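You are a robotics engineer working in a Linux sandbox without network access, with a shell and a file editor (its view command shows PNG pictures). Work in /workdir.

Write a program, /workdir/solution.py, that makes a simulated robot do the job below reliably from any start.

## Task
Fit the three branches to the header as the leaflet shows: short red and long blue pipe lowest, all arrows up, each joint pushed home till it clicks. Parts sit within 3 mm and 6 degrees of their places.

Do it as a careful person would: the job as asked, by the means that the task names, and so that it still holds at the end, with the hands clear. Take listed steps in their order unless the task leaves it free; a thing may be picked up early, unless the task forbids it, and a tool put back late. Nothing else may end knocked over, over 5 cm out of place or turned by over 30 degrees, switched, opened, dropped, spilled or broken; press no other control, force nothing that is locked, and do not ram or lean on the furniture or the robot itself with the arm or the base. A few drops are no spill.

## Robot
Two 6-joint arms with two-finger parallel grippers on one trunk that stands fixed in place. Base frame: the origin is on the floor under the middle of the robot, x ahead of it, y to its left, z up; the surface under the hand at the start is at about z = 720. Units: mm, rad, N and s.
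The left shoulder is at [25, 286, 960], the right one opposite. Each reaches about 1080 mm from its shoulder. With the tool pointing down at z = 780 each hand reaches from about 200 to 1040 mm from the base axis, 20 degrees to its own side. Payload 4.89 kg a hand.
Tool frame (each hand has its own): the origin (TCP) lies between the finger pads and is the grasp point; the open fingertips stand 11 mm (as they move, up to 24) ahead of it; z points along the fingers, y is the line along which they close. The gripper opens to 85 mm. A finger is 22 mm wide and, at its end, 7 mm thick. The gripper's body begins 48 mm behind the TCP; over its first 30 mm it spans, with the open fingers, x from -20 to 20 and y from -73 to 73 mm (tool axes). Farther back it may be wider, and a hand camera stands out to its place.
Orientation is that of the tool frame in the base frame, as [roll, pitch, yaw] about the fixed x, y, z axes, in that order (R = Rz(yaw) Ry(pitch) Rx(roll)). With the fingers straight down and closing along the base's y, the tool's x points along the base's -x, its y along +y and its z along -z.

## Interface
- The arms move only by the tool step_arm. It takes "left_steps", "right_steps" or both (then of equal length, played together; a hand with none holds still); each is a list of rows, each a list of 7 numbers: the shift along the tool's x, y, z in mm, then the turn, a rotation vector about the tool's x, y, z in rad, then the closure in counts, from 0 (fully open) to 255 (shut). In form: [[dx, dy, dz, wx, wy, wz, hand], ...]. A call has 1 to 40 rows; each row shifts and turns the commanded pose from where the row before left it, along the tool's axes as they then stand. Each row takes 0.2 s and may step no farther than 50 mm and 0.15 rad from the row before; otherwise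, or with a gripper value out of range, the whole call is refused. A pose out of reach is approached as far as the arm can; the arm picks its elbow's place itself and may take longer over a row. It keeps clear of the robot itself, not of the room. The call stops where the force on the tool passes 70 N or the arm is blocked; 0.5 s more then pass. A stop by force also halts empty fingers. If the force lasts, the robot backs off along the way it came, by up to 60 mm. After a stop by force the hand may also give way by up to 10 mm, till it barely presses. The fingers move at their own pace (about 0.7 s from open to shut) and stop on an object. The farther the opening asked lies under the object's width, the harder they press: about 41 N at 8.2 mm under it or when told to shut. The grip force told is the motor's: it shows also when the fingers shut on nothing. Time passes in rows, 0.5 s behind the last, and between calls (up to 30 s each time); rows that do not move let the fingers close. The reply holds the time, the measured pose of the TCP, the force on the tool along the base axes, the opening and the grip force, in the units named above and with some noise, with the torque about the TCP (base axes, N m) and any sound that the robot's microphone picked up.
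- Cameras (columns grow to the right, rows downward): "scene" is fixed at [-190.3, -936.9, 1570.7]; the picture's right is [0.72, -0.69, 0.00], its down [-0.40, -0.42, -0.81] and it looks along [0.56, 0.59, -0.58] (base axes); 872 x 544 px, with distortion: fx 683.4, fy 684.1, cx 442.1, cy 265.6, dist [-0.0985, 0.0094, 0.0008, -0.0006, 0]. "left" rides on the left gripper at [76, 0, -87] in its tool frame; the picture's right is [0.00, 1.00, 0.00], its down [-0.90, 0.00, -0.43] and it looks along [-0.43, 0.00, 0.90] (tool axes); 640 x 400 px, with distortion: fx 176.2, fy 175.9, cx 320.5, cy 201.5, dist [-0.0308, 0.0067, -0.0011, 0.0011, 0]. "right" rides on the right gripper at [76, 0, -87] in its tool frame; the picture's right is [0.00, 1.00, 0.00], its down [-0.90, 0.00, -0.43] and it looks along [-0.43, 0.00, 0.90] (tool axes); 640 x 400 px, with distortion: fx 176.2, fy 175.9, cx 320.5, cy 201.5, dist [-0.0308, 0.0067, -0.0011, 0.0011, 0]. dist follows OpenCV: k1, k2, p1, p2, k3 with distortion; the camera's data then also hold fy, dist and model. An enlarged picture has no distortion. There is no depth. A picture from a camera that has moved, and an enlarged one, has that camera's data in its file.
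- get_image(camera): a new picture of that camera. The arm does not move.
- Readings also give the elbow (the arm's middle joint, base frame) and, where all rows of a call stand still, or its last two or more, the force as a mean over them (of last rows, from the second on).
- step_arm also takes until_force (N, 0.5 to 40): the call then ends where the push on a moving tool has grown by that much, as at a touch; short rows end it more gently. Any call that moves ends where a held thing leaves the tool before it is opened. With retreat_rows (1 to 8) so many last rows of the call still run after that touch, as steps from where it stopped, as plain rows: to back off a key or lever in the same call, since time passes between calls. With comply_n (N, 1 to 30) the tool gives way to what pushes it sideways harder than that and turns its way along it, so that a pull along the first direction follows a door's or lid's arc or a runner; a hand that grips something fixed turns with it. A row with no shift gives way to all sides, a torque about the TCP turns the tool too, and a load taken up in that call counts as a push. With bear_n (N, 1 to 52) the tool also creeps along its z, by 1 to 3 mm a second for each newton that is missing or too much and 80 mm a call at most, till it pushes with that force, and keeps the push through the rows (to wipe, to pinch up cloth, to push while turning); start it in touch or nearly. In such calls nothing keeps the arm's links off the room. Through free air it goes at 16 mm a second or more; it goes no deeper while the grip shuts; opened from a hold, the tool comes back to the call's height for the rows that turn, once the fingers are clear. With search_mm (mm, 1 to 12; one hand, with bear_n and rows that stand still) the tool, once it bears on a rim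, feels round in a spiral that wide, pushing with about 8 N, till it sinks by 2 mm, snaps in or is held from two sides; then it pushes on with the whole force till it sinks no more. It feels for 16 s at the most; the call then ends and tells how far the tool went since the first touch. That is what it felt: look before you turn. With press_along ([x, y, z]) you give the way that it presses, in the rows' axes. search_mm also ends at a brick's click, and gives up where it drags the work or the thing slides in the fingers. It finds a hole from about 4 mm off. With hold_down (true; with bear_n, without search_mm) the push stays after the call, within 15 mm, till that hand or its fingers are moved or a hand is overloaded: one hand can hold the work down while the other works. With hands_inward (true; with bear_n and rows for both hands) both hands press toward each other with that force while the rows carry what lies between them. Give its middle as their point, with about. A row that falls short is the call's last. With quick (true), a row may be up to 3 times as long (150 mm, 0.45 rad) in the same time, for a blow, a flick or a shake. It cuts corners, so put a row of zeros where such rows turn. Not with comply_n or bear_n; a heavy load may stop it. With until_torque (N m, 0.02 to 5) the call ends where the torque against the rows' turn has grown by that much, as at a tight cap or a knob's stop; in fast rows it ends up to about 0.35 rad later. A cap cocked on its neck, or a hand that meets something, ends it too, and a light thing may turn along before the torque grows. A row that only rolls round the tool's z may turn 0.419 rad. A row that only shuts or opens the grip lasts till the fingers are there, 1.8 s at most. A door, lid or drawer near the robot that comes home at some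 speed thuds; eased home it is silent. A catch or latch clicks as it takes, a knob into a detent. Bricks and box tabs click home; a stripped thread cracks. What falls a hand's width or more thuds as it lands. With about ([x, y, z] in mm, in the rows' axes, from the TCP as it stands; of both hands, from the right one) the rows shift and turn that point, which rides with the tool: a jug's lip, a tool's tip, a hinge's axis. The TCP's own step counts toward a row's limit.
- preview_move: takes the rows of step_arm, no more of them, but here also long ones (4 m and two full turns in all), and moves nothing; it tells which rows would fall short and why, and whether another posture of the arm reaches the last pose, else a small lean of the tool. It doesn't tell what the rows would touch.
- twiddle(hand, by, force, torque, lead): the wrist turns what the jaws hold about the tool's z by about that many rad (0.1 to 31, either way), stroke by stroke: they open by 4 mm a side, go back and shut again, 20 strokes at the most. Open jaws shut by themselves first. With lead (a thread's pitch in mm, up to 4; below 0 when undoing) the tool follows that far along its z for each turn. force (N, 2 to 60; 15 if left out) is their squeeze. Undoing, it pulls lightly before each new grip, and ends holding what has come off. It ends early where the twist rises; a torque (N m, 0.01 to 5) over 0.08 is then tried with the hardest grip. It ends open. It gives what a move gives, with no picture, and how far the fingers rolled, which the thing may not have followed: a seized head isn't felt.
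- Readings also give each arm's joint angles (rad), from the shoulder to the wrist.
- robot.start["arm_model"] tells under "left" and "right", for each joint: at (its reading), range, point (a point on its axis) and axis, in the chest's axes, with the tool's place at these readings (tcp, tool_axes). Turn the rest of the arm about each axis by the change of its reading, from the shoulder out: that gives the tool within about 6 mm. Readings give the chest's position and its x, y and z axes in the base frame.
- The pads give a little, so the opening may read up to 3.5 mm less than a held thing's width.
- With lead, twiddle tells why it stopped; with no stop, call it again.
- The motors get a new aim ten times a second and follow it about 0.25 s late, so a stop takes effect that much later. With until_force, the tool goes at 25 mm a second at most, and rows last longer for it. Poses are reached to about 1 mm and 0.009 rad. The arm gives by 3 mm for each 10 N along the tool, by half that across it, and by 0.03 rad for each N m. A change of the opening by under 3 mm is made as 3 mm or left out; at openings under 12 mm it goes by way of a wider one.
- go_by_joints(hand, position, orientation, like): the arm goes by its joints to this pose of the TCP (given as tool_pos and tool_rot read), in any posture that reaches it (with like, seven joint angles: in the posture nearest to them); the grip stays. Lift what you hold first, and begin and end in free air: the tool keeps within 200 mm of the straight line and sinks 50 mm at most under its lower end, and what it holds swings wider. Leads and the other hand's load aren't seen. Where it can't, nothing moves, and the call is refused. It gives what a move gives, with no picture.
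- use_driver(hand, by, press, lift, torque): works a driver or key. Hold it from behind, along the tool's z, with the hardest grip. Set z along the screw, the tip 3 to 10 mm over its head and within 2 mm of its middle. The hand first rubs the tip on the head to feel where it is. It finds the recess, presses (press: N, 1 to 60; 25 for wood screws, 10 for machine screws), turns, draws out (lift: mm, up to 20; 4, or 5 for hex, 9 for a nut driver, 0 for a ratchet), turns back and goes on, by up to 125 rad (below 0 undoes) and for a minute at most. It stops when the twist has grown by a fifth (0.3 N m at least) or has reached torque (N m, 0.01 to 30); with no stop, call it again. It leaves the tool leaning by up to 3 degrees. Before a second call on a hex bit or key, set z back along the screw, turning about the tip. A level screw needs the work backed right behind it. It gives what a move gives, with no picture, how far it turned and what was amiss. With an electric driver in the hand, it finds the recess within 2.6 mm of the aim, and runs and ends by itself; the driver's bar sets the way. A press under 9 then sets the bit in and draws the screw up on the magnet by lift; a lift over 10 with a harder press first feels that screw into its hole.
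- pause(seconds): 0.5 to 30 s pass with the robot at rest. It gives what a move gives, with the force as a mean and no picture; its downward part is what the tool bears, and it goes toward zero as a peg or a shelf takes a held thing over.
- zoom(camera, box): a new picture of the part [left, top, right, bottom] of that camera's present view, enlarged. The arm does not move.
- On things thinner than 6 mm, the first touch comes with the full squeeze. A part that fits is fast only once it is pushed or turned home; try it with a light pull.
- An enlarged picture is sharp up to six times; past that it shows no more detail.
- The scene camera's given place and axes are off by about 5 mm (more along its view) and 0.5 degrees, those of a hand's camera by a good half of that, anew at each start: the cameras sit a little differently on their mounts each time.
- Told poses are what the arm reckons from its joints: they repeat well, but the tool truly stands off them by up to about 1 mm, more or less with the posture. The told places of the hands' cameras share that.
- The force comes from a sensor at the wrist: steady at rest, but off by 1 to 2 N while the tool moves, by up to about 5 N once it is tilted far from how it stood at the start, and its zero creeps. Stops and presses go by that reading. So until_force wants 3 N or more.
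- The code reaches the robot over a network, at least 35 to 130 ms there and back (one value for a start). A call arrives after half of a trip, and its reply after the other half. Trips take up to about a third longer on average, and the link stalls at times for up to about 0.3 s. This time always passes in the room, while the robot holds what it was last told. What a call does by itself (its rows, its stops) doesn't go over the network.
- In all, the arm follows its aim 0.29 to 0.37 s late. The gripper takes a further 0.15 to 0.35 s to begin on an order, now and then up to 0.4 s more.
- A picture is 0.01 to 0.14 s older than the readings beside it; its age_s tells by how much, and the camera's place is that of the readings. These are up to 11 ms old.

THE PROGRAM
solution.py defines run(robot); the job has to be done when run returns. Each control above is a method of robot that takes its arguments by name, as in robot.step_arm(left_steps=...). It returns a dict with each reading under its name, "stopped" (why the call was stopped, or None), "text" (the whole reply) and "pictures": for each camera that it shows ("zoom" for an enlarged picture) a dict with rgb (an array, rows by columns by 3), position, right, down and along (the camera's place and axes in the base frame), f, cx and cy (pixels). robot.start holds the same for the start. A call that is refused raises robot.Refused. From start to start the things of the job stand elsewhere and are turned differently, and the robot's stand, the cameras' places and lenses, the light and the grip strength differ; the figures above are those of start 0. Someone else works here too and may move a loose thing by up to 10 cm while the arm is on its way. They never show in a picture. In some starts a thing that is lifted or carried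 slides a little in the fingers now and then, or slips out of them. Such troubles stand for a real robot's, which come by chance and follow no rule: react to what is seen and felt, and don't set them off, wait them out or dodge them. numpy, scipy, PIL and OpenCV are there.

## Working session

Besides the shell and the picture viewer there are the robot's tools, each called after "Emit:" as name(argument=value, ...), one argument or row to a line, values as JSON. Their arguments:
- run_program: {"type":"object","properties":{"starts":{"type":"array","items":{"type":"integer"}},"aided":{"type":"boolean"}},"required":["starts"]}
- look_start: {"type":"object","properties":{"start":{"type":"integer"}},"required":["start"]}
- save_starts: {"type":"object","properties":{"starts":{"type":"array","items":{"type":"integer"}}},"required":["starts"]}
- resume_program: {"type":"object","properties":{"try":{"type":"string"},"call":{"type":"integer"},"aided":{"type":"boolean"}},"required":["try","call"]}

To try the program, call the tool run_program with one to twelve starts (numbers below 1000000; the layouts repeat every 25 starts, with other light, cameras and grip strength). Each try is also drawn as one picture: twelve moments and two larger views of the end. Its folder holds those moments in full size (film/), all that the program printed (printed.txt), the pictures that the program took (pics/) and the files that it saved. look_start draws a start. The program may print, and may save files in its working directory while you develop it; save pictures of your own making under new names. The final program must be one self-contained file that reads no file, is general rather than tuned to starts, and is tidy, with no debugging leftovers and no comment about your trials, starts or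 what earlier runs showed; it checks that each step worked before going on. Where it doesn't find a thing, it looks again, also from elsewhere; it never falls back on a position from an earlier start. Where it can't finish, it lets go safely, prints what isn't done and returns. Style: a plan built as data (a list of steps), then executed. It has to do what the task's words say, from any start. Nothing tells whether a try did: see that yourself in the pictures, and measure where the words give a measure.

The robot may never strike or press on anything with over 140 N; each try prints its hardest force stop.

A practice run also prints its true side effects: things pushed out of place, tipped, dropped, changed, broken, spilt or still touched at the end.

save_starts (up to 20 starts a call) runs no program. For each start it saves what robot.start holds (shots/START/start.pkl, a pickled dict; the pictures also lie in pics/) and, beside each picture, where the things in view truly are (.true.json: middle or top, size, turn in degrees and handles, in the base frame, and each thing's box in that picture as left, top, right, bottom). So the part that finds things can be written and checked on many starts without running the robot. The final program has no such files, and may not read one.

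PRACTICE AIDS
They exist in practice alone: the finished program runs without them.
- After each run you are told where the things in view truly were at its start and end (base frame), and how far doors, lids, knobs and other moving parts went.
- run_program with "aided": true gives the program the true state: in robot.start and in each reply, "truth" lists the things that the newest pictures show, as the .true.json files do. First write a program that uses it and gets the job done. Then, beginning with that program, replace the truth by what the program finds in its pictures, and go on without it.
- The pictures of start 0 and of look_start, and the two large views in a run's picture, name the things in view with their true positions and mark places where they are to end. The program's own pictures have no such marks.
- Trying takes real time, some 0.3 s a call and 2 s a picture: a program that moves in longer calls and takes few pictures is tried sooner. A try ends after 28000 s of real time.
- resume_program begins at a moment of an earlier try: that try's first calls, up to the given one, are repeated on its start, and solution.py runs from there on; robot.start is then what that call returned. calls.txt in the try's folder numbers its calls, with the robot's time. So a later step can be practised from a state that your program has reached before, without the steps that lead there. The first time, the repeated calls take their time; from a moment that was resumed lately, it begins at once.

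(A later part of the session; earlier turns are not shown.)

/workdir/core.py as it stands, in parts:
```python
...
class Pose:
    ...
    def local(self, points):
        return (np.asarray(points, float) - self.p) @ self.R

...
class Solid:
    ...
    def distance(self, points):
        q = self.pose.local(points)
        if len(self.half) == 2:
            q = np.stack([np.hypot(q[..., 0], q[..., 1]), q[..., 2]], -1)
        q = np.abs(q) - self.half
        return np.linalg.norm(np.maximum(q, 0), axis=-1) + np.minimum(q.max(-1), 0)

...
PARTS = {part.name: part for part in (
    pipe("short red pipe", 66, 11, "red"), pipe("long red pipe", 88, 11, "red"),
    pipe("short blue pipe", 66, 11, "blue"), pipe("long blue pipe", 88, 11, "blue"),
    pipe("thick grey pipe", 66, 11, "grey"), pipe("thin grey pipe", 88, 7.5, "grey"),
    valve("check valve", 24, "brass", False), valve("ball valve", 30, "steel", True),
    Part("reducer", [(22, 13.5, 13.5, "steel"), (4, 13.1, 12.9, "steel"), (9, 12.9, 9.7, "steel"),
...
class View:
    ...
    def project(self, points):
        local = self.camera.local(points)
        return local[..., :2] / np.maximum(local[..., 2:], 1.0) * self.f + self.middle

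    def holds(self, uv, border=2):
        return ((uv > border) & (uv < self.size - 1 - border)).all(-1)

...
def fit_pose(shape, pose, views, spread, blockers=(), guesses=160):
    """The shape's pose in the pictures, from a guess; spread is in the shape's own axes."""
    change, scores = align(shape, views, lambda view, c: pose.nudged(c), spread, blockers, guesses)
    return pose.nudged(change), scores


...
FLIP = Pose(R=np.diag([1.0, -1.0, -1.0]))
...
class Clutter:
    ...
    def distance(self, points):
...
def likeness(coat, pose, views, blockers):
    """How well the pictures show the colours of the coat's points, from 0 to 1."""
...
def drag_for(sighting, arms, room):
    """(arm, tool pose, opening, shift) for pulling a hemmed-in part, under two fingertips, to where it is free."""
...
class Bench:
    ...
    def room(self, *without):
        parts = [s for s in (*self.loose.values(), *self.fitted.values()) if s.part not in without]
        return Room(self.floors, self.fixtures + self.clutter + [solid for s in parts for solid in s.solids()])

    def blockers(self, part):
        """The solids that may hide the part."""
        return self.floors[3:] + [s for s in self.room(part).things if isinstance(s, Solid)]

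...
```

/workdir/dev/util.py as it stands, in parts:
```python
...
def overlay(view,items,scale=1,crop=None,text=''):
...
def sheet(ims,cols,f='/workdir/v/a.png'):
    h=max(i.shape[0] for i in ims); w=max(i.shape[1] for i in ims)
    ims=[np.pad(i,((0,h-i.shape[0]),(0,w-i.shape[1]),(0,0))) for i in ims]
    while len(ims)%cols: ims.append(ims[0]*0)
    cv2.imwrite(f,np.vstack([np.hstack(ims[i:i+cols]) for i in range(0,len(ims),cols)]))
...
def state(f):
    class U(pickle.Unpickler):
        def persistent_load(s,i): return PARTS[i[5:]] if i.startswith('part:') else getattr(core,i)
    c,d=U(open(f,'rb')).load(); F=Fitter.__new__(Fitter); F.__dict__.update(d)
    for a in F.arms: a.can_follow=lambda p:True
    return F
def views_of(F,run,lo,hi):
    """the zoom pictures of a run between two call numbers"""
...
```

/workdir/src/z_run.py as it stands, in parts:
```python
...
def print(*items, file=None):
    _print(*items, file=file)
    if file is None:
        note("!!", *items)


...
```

Emit:
run_program(
  starts=[51,52,78,158],
)

```text
start 51: the program ran to its end; ended at 3278 s after 1932 calls; force stops 0; side effects: none; picture: runs/028_start51/film.png
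truly, at the start (base frame, mm): short red pipe middle [712.0, 323.0, 731.0], turned 23.0 degrees; check valve middle [586.0, -324.0, 746.0], turned 176.0 degrees; long red pipe middle [448.0, 53.0, 743.0], turned 162.0 degrees; red stop end middle [792.0, -241.0, 734.0], turned 18.0 degrees; long blue pipe middle [617.0, 474.0, 731.0], turned 79.0 degrees; ball valve middle [522.0, -370.0, 734.0], turned -89.0 degrees; short blue pipe middle [677.0, 276.0, 743.0], turned -164.0 degrees; blue stop end middle [444.0, -63.0, 746.0], turned -137.0 degrees; thick grey pipe middle [530.0, 380.0, 743.0], turned -99.0 degrees; pipe reducer middle [615.0, -432.0, 733.0], turned -100.0 degrees; thin grey pipe middle [548.0, 340.0, 780.0], turned -90.0 degrees; white stop end middle [462.0, -281.0, 742.0], turned 127.0 degrees; header stand middle [538.0, 20.0, 768.0], turned -90.0 degrees; header kit board middle [548.0, 20.0, 737.0], turned -90.0 degrees; air vent middle [510.0, 524.0, 762.0], turned -90.0 degrees; leaflet middle [824.0, -10.0, 853.0], turned -92.0 degrees
truly, at the end (base frame, mm): short red pipe middle [538.0, 115.0, 815.0], turned 87.0 degrees; check valve middle [538.0, 115.0, 860.0], turned 89.0 degrees; long red pipe middle [538.0, 115.0, 917.0], turned 170.0 degrees; red stop end middle [792.0, -241.0, 734.0], turned 18.0 degrees; long blue pipe middle [538.0, 20.0, 826.0], turned -108.0 degrees; ball valve middle [532.0, 20.0, 885.0], turned -90.0 degrees; short blue pipe middle [538.0, 20.0, 934.0], turned 159.0 degrees; blue stop end middle [227.0, -179.0, 734.0], turned 32.0 degrees; thick grey pipe middle [538.0, -75.0, 815.0], turned 11.0 degrees; pipe reducer middle [538.0, -75.0, 855.0], turned 14.0 degrees; thin grey pipe middle [688.0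, -58.0, 728.0], turned 180.0 degrees; white stop end middle [462.0, -281.0, 742.0], turned 127.0 degrees; red thermometer middle [448.0, 596.0, 743.0], turned -90.0 degrees; blue valve cap middle [433.0, 665.0, 735.0], turned -90.0 degrees; air vent middle [510.0, 596.0, 762.0], turned -90.0 degrees; blue valve cap middle [433.0, 730.0, 735.0], turned -90.0 degrees
fit the long blue pipe to the blue branch: forced drop
fit the short red pipe to the red branch: forced drop
fit the short red pipe to the red branch: the part slipped out of the right hand
fit the thick grey pipe to the white branch: the part slipped out of the left hand
fit the thick grey pipe to the white branch: forced drop
fit the ball valve to the blue branch: forced drop
fit the ball valve to the blue branch: the ball valve does not sit well in the fingers
fit the check valve to the red branch: forced drop
fit the reducer to the white branch: forced drop
fit the short blue pipe to the blue branch: forced drop
fit the short blue pipe to the blue branch: the part slipped out of the right hand
fit the long red pipe to the red branch: forced drop
fit the thin grey pipe to the white branch: forced drop
fit the thin grey pipe to the white branch: there is no way to get at the thin grey pipe
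fit the thin grey pipe to the white branch: there is no way to get at the thin grey pipe
fit the thin grey pipe to the white branch: there is no way to get at the thin grey pipe
fit the thin grey pipe to the white branch: there is no way to get at the thin grey pipe
fit the thin grey pipe to the white branch: there is no way to get at the thin grey pipe
fit the thin grey pipe to the white branch: there is no way to get at the thin grey pipe
fit the thin grey pipe to the white branch: there is no way to get at the thin grey pipe
Not done: fit the thin grey pipe to the white branch; fit the blue stop end to the blue branch; fit the red stop end to the red branch; fit the white stop end to the white branch

start 52: the program ran to its end; ended at 4000 s after 2758 calls; force stops 0; side effects: none; picture: runs/028_start52/film.png
truly, at the start (base frame, mm): short red pipe middle [647.0, 319.0, 743.0], turned -116.0 degrees; check valve middle [430.0, -193.0, 746.0], turned 167.0 degrees; long red pipe middle [461.0, 145.0, 743.0], turned -161.0 degrees; red stop end middle [389.0, -150.0, 734.0], turned 170.0 degrees; long blue pipe middle [658.0, 197.0, 743.0], turned -175.0 degrees; ball valve middle [394.0, -386.0, 739.0], turned 162.0 degrees; short blue pipe middle [421.0, 54.0, 743.0], turned 0.0 degrees; blue stop end middle [662.0, -467.0, 734.0], turned 126.0 degrees; thick grey pipe middle [451.0, 300.0, 743.0], turned 0.0 degrees; pipe reducer middle [633.0, -295.0, 745.0], turned 123.0 degrees; thin grey pipe middle [548.0, 290.0, 780.0], turned -90.0 degrees; white stop end middle [436.0, -59.0, 742.0], turned -126.0 degrees; air vent middle [510.0, 474.0, 762.0], turned -90.0 degrees; leaflet middle [804.0, 42.0, 853.0], turned -91.0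 degrees; blue thermometer middle [448.0, 474.0, 743.0], turned -90.0 degrees; air vent middle [510.0, 546.0, 762.0], turned -90.0 degrees
truly, at the end (base frame, mm): short red pipe middle [538.0, 65.0, 815.0], turned 10.0 degrees; check valve middle [538.0, 65.0, 860.0], turned -89.0 degrees; long red pipe middle [454.0, 144.0, 743.0], turned -166.0 degrees; red stop end middle [389.0, -150.0, 734.0], turned 170.0 degrees; long blue pipe middle [538.0, -30.0, 826.0], turned -1.0 degrees; ball valve middle [531.0, -30.0, 885.0], turned -91.0 degrees; short blue pipe middle [535.0, -30.0, 947.0], turned 118.0 degrees; blue stop end middle [662.0, -467.0, 734.0], turned 126.0 degrees; thick grey pipe middle [538.0, -125.0, 815.0], turned -32.0 degrees; pipe reducer middle [538.0, -125.0, 855.0], turned -111.0 degrees; thin grey pipe middle [548.0, 290.0, 780.0], turned -90.0 degrees; white stop end middle [436.0, -59.0, 742.0], turned -126.0 degrees; blue valve cap middle [433.0, 680.0, 735.0], turned -90.0 degrees; blue valve cap middle [433.0, 615.0, 735.0], turned -90.0 degrees; red thermometer middle [448.0, 546.0, 743.0], turned -90.0 degrees; air vent middle [510.0, 546.0, 762.0], turned -90.0 degrees
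fit the long blue pipe to the blue branch: forced drop
fit the short red pipe to the red branch: forced drop
fit the thick grey pipe to the white branch: forced drop
fit the ball valve to the blue branch: forced drop
fit the check valve to the red branch: forced drop
fit the reducer to the white branch: forced drop
fit the short blue pipe to the blue branch: forced drop
fit the short blue pipe to the blue branch: the short blue pipe is not in sight
fit the short blue pipe to the blue branch: the short blue pipe is not in sight
fit the short blue pipe to the blue branch: the short blue pipe is not in sight
fit the short blue pipe to the blue branch: the short blue pipe is not in sight
fit the short blue pipe to the blue branch: the short blue pipe is not in sight
fit the short blue pipe to the blue branch: the short blue pipe is not in sight
fit the short blue pipe to the blue branch: the short blue pipe is not in sight
Not done: fit the short blue pipe to the blue branch; fit the long red pipe to the red branch; fit the thin grey pipe to the white branch; fit the blue stop end to the blue branch; fit the red stop end to the red branch; fit the white stop end to the white branch

start 78: the program ran to its end; ended at 3867 s after 2609 calls; force stops 0; side effects: none; picture: runs/028_start78/film.png
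truly, at the start (base frame, mm): short red pipe middle [763.0, 262.0, 743.0], turned -14.0 degrees; check valve middle [663.0, -328.0, 746.0], turned 177.0 degrees; long red pipe middle [537.0, 203.0, 743.0], turned 3.0 degrees; red stop end middle [468.0, -346.0, 733.0], turned 147.0 degrees; long blue pipe middle [528.0, 317.0, 743.0], turned -53.0 degrees; ball valve middle [794.0, -299.0, 742.0], turned -23.0 degrees; short blue pipe middle [545.0, 82.0, 743.0], turned -44.0 degrees; blue stop end middle [717.0, -423.0, 733.0], turned -102.0 degrees; thick grey pipe middle [592.0, 175.0, 743.0], turned -116.0 degrees; pipe reducer middle [571.0, -277.0, 745.0], turned 33.0 degrees; thin grey pipe middle [648.0, 290.0, 780.0], turned -90.0 degrees; white stop end middle [616.0, -320.0, 742.0], turned 176.0 degrees; header stand middle [638.0, -30.0, 768.0], turned -90.0 degrees; header kit board middle [648.0, -30.0, 737.0], turned -90.0 degrees
truly, at the end (base frame, mm): short red pipe middle [638.0, 65.0, 815.0], turned -168.0 degrees; check valve middle [638.0, 65.0, 860.0], turned -90.0 degrees; long red pipe middle [537.0, 203.0, 743.0], turned 3.0 degrees; red stop end middle [468.0, -346.0, 733.0], turned 147.0 degrees; long blue pipe middle [638.0, -30.0, 826.0], turned -21.0 degrees; ball valve middle [632.0, -30.0, 885.0], turned -91.0 degrees; short blue pipe middle [545.0, 82.0, 743.0], turned -44.0 degrees; blue stop end middle [717.0, -423.0, 733.0], turned -102.0 degrees; thick grey pipe middle [638.0, -125.0, 815.0], turned -154.0 degrees; pipe reducer middle [570.0, -128.0, 760.0], turned -137.0 degrees; thin grey pipe middle [648.0, 290.0, 780.0], turned -90.0 degrees; white stop end middle [616.0, -320.0, 742.0], turned 176.0 degrees;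 blue valve cap middle [533.0, 680.0, 735.0], turned -90.0 degrees; blue valve cap middle [533.0, 615.0, 735.0], turned -90.0 degrees; red thermometer middle [548.0, 546.0, 743.0], turned -90.0 degrees; blue valve cap middle [598.0, 680.0, 735.0], turned -90.0 degrees
fit the long blue pipe to the blue branch: forced drop
fit the short red pipe to the red branch: forced drop
fit the thick grey pipe to the white branch: forced drop
fit the thick grey pipe to the white branch: the part slipped out of the right hand
fit the ball valve to the blue branch: the part slipped out of the right hand
fit the ball valve to the blue branch: forced drop
fit the check valve to the red branch: forced drop
fit the reducer to the white branch: forced drop
fit the reducer to the white branch: the reducer is not in sight
fit the reducer to the white branch: the reducer is not in sight
fit the reducer to the white branch: the reducer is not in sight
fit the reducer to the white branch: the reducer is not in sight
fit the reducer to the white branch: the reducer is not in sight
fit the reducer to the white branch: the reducer is not in sight
fit the reducer to the white branch: the reducer is not in sight
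Not done: fit the reducer to the white branch; fit the short blue pipe to the blue branch; fit the long red pipe to the red branch; fit the thin grey pipe to the white branch; fit the blue stop end to the blue branch; fit the red stop end to the red branch; fit the white stop end to the white branch

start 158: the program ran to its end; ended at 2887 s after 1882 calls; force stops 0; side effects: none; picture: runs/028_start158/film.png
truly, at the start (base frame, mm): short red pipe middle [808.0, 374.0, 731.0], turned 65.0 degrees; check valve middle [821.0, -329.0, 746.0], turned 3.0 degrees; long red pipe middle [606.0, -13.0, 743.0], turned -31.0 degrees; red stop end middle [659.0, -511.0, 734.0], turned -128.0 degrees; long blue pipe middle [821.0, 264.0, 743.0], turned -135.0 degrees; ball valve middle [764.0, -257.0, 746.0], turned -159.0 degrees; short blue pipe middle [608.0, 352.0, 740.0], turned 52.0 degrees; blue stop end middle [531.0, -333.0, 734.0], turned 152.0 degrees; thick grey pipe middle [663.0, 175.0, 743.0], turned -99.0 degrees; pipe reducer middle [790.0, -439.0, 733.0], turned -107.0 degrees; thin grey pipe middle [698.0, 290.0, 780.0], turned -90.0 degrees; white stop end middle [589.0, -166.0, 742.0], turned -64.0 degrees; header stand middle [688.0, -30.0, 768.0], turned -90.0 degrees; header kit board middle [698.0, -30.0, 737.0], turned -90.0 degrees; blue thermometer middle [598.0, 474.0, 743.0], turned -90.0 degrees; air vent middle [660.0, 474.0, 762.0], turned -90.0 degrees
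truly, at the end (base frame, mm): short red pipe middle [688.0, 65.0, 815.0], turned 10.0 degrees; check valve middle [671.0, 54.0, 872.0], turned -84.0 degrees; long red pipe middle [606.0, -13.0, 743.0], turned -31.0 degrees; red stop end middle [659.0, -511.0, 734.0], turned -128.0 degrees; long blue pipe middle [688.0, -30.0, 826.0], turned -152.0 degrees; ball valve middle [681.0, -30.0, 885.0], turned -90.0 degrees; short blue pipe middle [608.0, 352.0, 740.0], turned 52.0 degrees; blue stop end middle [531.0, -333.0, 734.0], turned 152.0 degrees; thick grey pipe middle [688.0, -125.0, 815.0], turned 70.0 degrees; pipe reducer middle [790.0, -439.0, 733.0], turned -107.0 degrees; thin grey pipe middle [698.0, 290.0, 780.0], turned -90.0 degrees; white stop end middle [589.0, -166.0, 742.0], turned -64.0 degrees; blue valve cap middle [583.0, 680.0, 735.0], turned -90.0 degrees; blue valve cap middle [583.0, 615.0, 735.0], turned -90.0 degrees; red thermometer middle [598.0, 546.0, 743.0], turned -90.0 degrees; blue thermometer middle [598.0, 474.0, 743.0], turned -90.0 degrees
fit the long blue pipe to the blue branch: forced drop
fit the short red pipe to the red branch: forced drop
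fit the thick grey pipe to the white branch: forced drop
fit the ball valve to the blue branch: forced drop
fit the check valve to the red branch: the check valve has moved
fit the check valve to the red branch: forced drop
fit the check valve to the red branch: the check valve is not in sight
fit the check valve to the red branch: the check valve is not in sight
fit the check valve to the red branch: the check valve is not in sight
fit the check valve to the red branch: the check valve is not in sight
fit the check valve to the red branch: the check valve is not in sight
fit the check valve to the red branch: the check valve is not in sight
Not done: fit the check valve to the red branch; fit the reducer to the white branch; fit the short blue pipe to the blue branch; fit the long red pipe to the red branch; fit the thin grey pipe to the white branch; fit the blue stop end to the blue branch; fit the red stop end to the red branch; fit the white stop end to the white branch
```

```bash
cd /workdir && for s in 78 52 158; do echo "-- $s"; grep -v "faces\|  found" runs/028_start$s/notes.txt | awk '/FORCED/{buf=""} {buf=buf "\n" $0} END{print buf}' | head -16 | cut -c1-170; done; grep -c . runs/028_start51/notes.txt;  grep -h "search\|drag" runs/028_start*/notes.txt | awk '$NF>0.4' | cut -c1-150; ls runs/028_start51/*.pkl | wc -l; grep -h "FORCED\|== " runs/028_start78/notes.txt | tail -10
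```

```text
-- 78

  FORCED DROP reducer [-56.79 -94.45 147.2 ] [0.21 0.1  0.97]
!! fit the reducer to the white branch: forced drop
== fit the reducer to the white branch 1444.9
  left in joint? 0.2 0.05 [ 0.47 -0.8   1.58] [ 0.01 -0.04 -1.  ]
  inspect reducer [ 203.09 -578.38   16.45] [0.98 0.07 0.18] 0.07 0.0
  search reducer [-28. -96.  37.] 3 [   1.84 -135.67   43.9 ] [-0.05 -1.    0.04] 0.0
  search reducer [ 202. -576.   13.] 3 [ 251.89 -583.44   -0.93] [-0.97 -0.03 -0.22] 0.25
  search reducer [ 202. -632.   13.] 3 [ 243.53 -586.23   -8.08] [-1.    0.1  -0.02] 0.22
  inspect reducer [-399.27  270.93   12.25] [ 0.01 -1.    0.03] 0.13 0.03
  search reducer [ -66. -100.   25.] 3 [-67.84 -97.71  40.84] [-0.01  0.    1.  ] 0.24
  search reducer [-392.   26.   13.] 3 [-446.32  -13.83    1.28] [-0.27 -0.65  0.71] 0.14
  search reducer [-392. -264.   13.] 3 [-403.79 -273.35  -12.83] [ 0.31  0.32 -0.9 ] 0.25
  search reducer [ -66. -100.   25.] 3 [-68.06 -97.68  40.86] [-0.01  0.    1.  ] 0.23
  search reducer [-392.   10.   13.] 3 [-402.6   -25.45   12.97] [ 0.05 -0.47  0.88] 0.13
  search reducer [-392. -264.   13.] 3 [-401.99 -272.17   -2.8 ] [ 0.05 -0.78 -0.62] 0.21
-- 52

  FORCED DROP short blue pipe [ -0.81  -0.18 255.54] [0. 0. 1.]
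!! fit the short blue pipe to the blue branch: forced drop
  stopped at [-68.16  15.33 220.95] [ 0.54 -0.63 -0.55] 0.0 1.564, -0.003]
right_elbow: [1.1, -321.0, 1368.8]
left joints allow a turn about the tool's z of: [3.142, -2.793]
chest position: [0.2, -0.2, 960.0]
chest axes: [[1.0, 0.0, -0.0001], [0.0, 1.0, 0.0001], [0.0001, -0.0001, 1.0]]
stopped in row 17 (left hand): the held thing left the tool; the commanded pose is now the measured one
== fit the short blue pipe to the blue branch 1757.6
  search short blue pipe [-28.  -4.  37.] 3 [-0.27  0.33 93.96] [-0.02 -0.   -1.  ] 0.0
  search short blue pipe [-26.   0.  37.] 3 [ 1.27  0.36 98.27] [ 0.44 -0.01 -0.9 ] 0.23
  search short blue pipe [-106.  640.   13.] 3 [-109.4   646.26   12.2 ] [ 0.03  0.1  -0.99] 0.17
  search short blue pipe [-30. 652.  13.] 3 [-44.17 639.58  20.95] [ 0.08  0.03 -1.  ] 0.19
  search short blue pipe [-28.   0.  37.] 3 [  1.26   0.25 102.33] [-0.36 -0.01  0.93] 0.25
  search short blue pipe [-106.  640.   13.] 3 [-108.95  641.93    9.75] [ 0.04  0.01 -1.  ] 0.17
-- 158

  FORCED DROP check valve [ -5.94  94.55 182.39] [-0.    0.01  1.  ]
!! fit the check valve to the red branch: forced drop
== fit the check valve to the red branch 1069.5
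  left in joint? 0.08 0.03 [-3.46 -2.34  6.25] [-0.01  0.02 -1.  ]
  search check valve [-54.  74.  25.] 3 [-26.8   45.46  43.31] [0.73 0.4  0.55] 0.11
  search check valve [-28. -94.  37.] 3 [   2.68 -120.17   46.55] [-0.1  -0.99  0.07] 0.14
  search check valve [-32. 518.  13.] 3 [-22.79 520.96  38.12] [ 0.18  0.64 -0.75] 0.09
  search check valve [-26. -94.  37.] 3 [   0.02 -121.29   51.  ] [0.   1.   0.04] 0.17
  search check valve [-392.   32.   13.] 3 [-413.61   15.35   22.44] [ 0.34 -0.76 -0.55] 0.04
  search check valve [-90. 506.  13.] 3 [-63.05 504.36  52.91] [-0.78 -0.   -0.62] 0.1
  search check valve [-26. -94.  37.] 3 [   3.99 -124.26   43.03] [ 0.05  0.99 -0.14] 0.23
  search check valve [-392.  -12.   13.] 3 [-405.23  -25.25   16.39] [ 0.17 -0.63 -0.76] 0.03
  search check valve [-88. 508.  13.] 3 [-92.81 519.56  57.98] [-0.16  0.64  0.75] 0.09
!! fit the check valve to the red branch: the check valve is not in sight
== fit the check valve to the red branch 1381.7
547
  search ball valve [-162. -118.   13.] 3 [-165.09  -89.04   14.02] [-0.03  1.    0.  ] 0.67
  search reducer [  96. -456.   13.] 3 [  76.01 -452.     13.45] [ 0.97 -0.21 -0.1 ] 0.64
  search thick grey pipe [-304.  232.   13.] 3 [-322.43  217.44   11.44] [0.78 0.63 0.  ] 0.71
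  search reducer [-26. -94.  37.] 3 [  -1.44 -106.48   50.07] [0.01 1.   0.  ] 0.42
  search reducer [-28. -96.  37.] 3 [  -1.39 -109.32   51.69] [ 0.04  1.   -0.08] 0.41
14
== fit the reducer to the white branch 1394.1
  FORCED DROP reducer [-56.79 -94.45 147.2 ] [0.21 0.1  0.97]
== fit the reducer to the white branch 1444.9
== fit the reducer to the white branch 1802.6
== fit the reducer to the white branch 2121.9
== fit the reducer to the white branch 2467.7
== fit the reducer to the white branch 2849.1
== fit the reducer to the white branch 3203.9
== fit the reducer to the white branch 3508.1
== clear the hands 3858.9
```

```bash
cd /workdir && python3 - <<'EOF'
import cv2,numpy as np
ims=[cv2.imread(f'runs/028_start{s}/film.png')[600:,:640] for s in (51,52,78,158)]
cv2.imwrite('v/a.png',np.vstack([np.hstack(ims[:2]),np.hstack(ims[2:])]))
EOF
```

```text
(no output)
```

View /workdir/v/a.png

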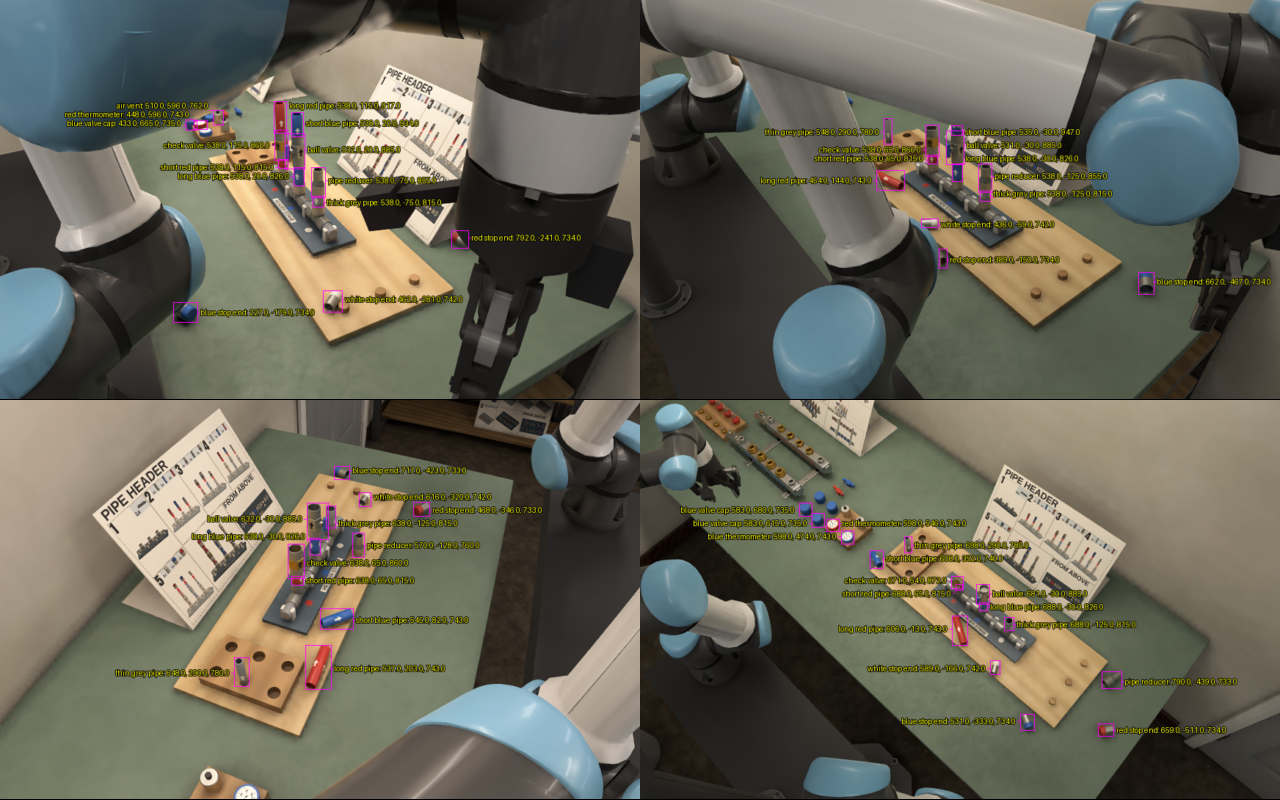

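```bash
cd /workdir/dev && ls -t ../runs/028_start78/*.pkl | head -20 | tr '\n' ' '; cat > t_stand.py <<'EOF'
from util import *
run='../runs/028_start78'; F=state(run+'/state8.pkl'); part=PARTS['reducer']; print(list(F.fitted))
c=F.kit((-67.9,-97.7,40.5))
V=[v for v in views_of(F,run,1444,1802) if v.holds(v.project(c),60) and np.linalg.norm(v.told.p-c)<330]
print([(v.n,v.t) for v in V]); V=V[-6:]
bl=F.blockers(part); ims=[]
for pose in (Pose(c),Pose(c)@FLIP):
    p,e=fit_pose(part,pose,V,(2,2,2,.05,.05,1e-4),bl); print(F.kit.local(p.p),p.z,e,[round(likeness(part.coat,p,[v],bl),2) for v in V])
    ims+=[overlay(v,[(part,p)],1.3,(210,260)) for v in V]
sheet(ims,6)
EOF
python3 t_stand.py
```

```text
../runs/028_start78/state14.pkl ../runs/028_start78/state13.pkl ../runs/028_start78/state12.pkl ../runs/028_start78/state11.pkl ../runs/028_start78/state10.pkl ../runs/028_start78/state9.pkl ../runs/028_start78/state8.pkl ../runs/028_start78/state7.pkl ../runs/028_start78/state6.pkl ../runs/028_start78/state5.pkl ../runs/028_start78/state4.pkl ../runs/028_start78/state3.pkl ../runs/028_start78/state2.pkl ../runs/028_start78/state1.pkl ['long blue pipe', 'short red pipe', 'thick grey pipe', 'ball valve', 'check valve']
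[(933, 1581.7), (936, 1584.3), (1008, 1672.9), (1011, 1677.1), (1014, 1680.1)]
[-67.9  -97.49  40.56] [-0.01 -0.    1.  ] [0.58 0.56 0.64 0.57 0.24] [0.23, 0.1, 0.14, 0.17, 0.18]
[ -65.34 -100.96   41.16] [-0.03 -0.02 -1.  ] [0.37 0.28 0.34 0.28 0.2 ] [0.28, 0.42, 0.23, 0.33, 0.35]
```

View /workdir/v/a.png

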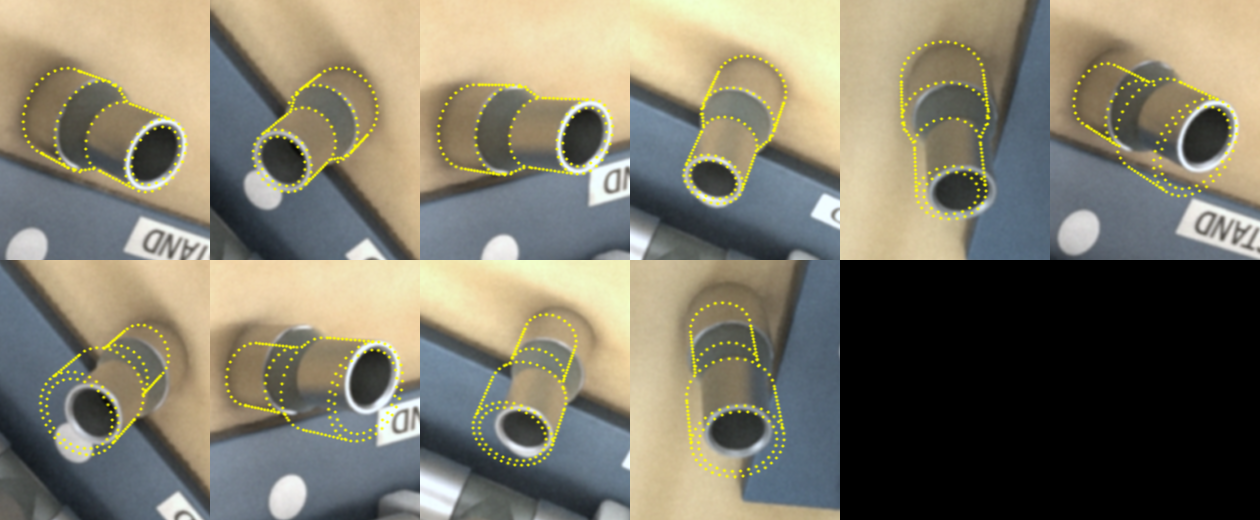

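```bash
cd /workdir/dev && cat > t_drag.py <<'EOF'
from util import *
F=state(sys.argv[1]); part=PARTS[sys.argv[2]]; s=F.loose[part.name]; room=F.room(part)
print(F.kit.local(s.pose.p),s.pose.z)
pts=s.pose(part.points)
for so in room.solids:
    d=so.distance(pts).min()
    if d<60: print(type(so).__name__,round(d,1),F.kit.local(so.pose.p) if hasattr(so,'pose') else '', getattr(so,'half',''))
print(drag_for(s,F.arms,room))
c=F.clutter[0]; ch=c.chart
pal=np.array([(80,130,80),(230,190,130),(150,110,60),(70,90,130),(200,200,200),(220,30,30),(30,60,220),(220,180,0)],np.float32)
im=(ch.shares@pal)*(ch.seen[...,None]); im2=im.copy(); im2[c.gaps==0]=(255,0,255)
cv2.imwrite('/workdir/v/a.png',cv2.resize(np.vstack([im[::-1,::-1],im2[::-1,::-1]])[...,::-1].astype(np.uint8),None,fx=1.4,fy=1.4))
EOF
python3 t_drag.py ../runs/028_start51/state14.pkl "thin grey pipe"; grep -B8 -A3 "does not sit well" ../runs/028_start51/notes.txt | cut -c1-150
```

```text
[149.57 -78.3    7.79] [-0.   -1.   -0.01]
Solid -0.1 [  0.   0. -40.] [2000. 2000.   40.]
Solid 1.9 [10. -0. -4.] [130. 370.  16.]
Solid 24.4 [339.78 -33.3   92.17] [ 71.5  218.   168.92]
None
  found blue stop end [-311.55 -199.47   13.67] [ 0.53 -0.85  0.02] 0.72 0.57
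  found white stop end [ -75.28 -301.25   22.53] [0.81 0.59 0.04] 0.67 0.14
  inspect ball valve [-61.93 -92.38  37.45] [ 0.94 -0.07  0.33] 0.7 0.62
  pick ball valve left Grip 3.57 s -34.0 th 62.0 reach 6 False open 43
  last look [-0.33 -0.11 -0.  ] [0.75]
  down [-0.63  0.    0.8 ] False [-0.6  0.6 -0.5]
  shut 26.4 27.0 [-0.8  0.8 -0.5] 32.9
  in hand [-23.97   6.81 -14.12] 12.85 [0.67]
!! fit the ball valve to the blue branch: the ball valve does not sit well in the fingers
  in hand [1.41 0.72 0.85] 3.32 [0.64]
  laid [-0.35 -0.28  3.45] True [-176.    -52.     14.01]
== fit the ball valve to the blue branch 1194.0
```

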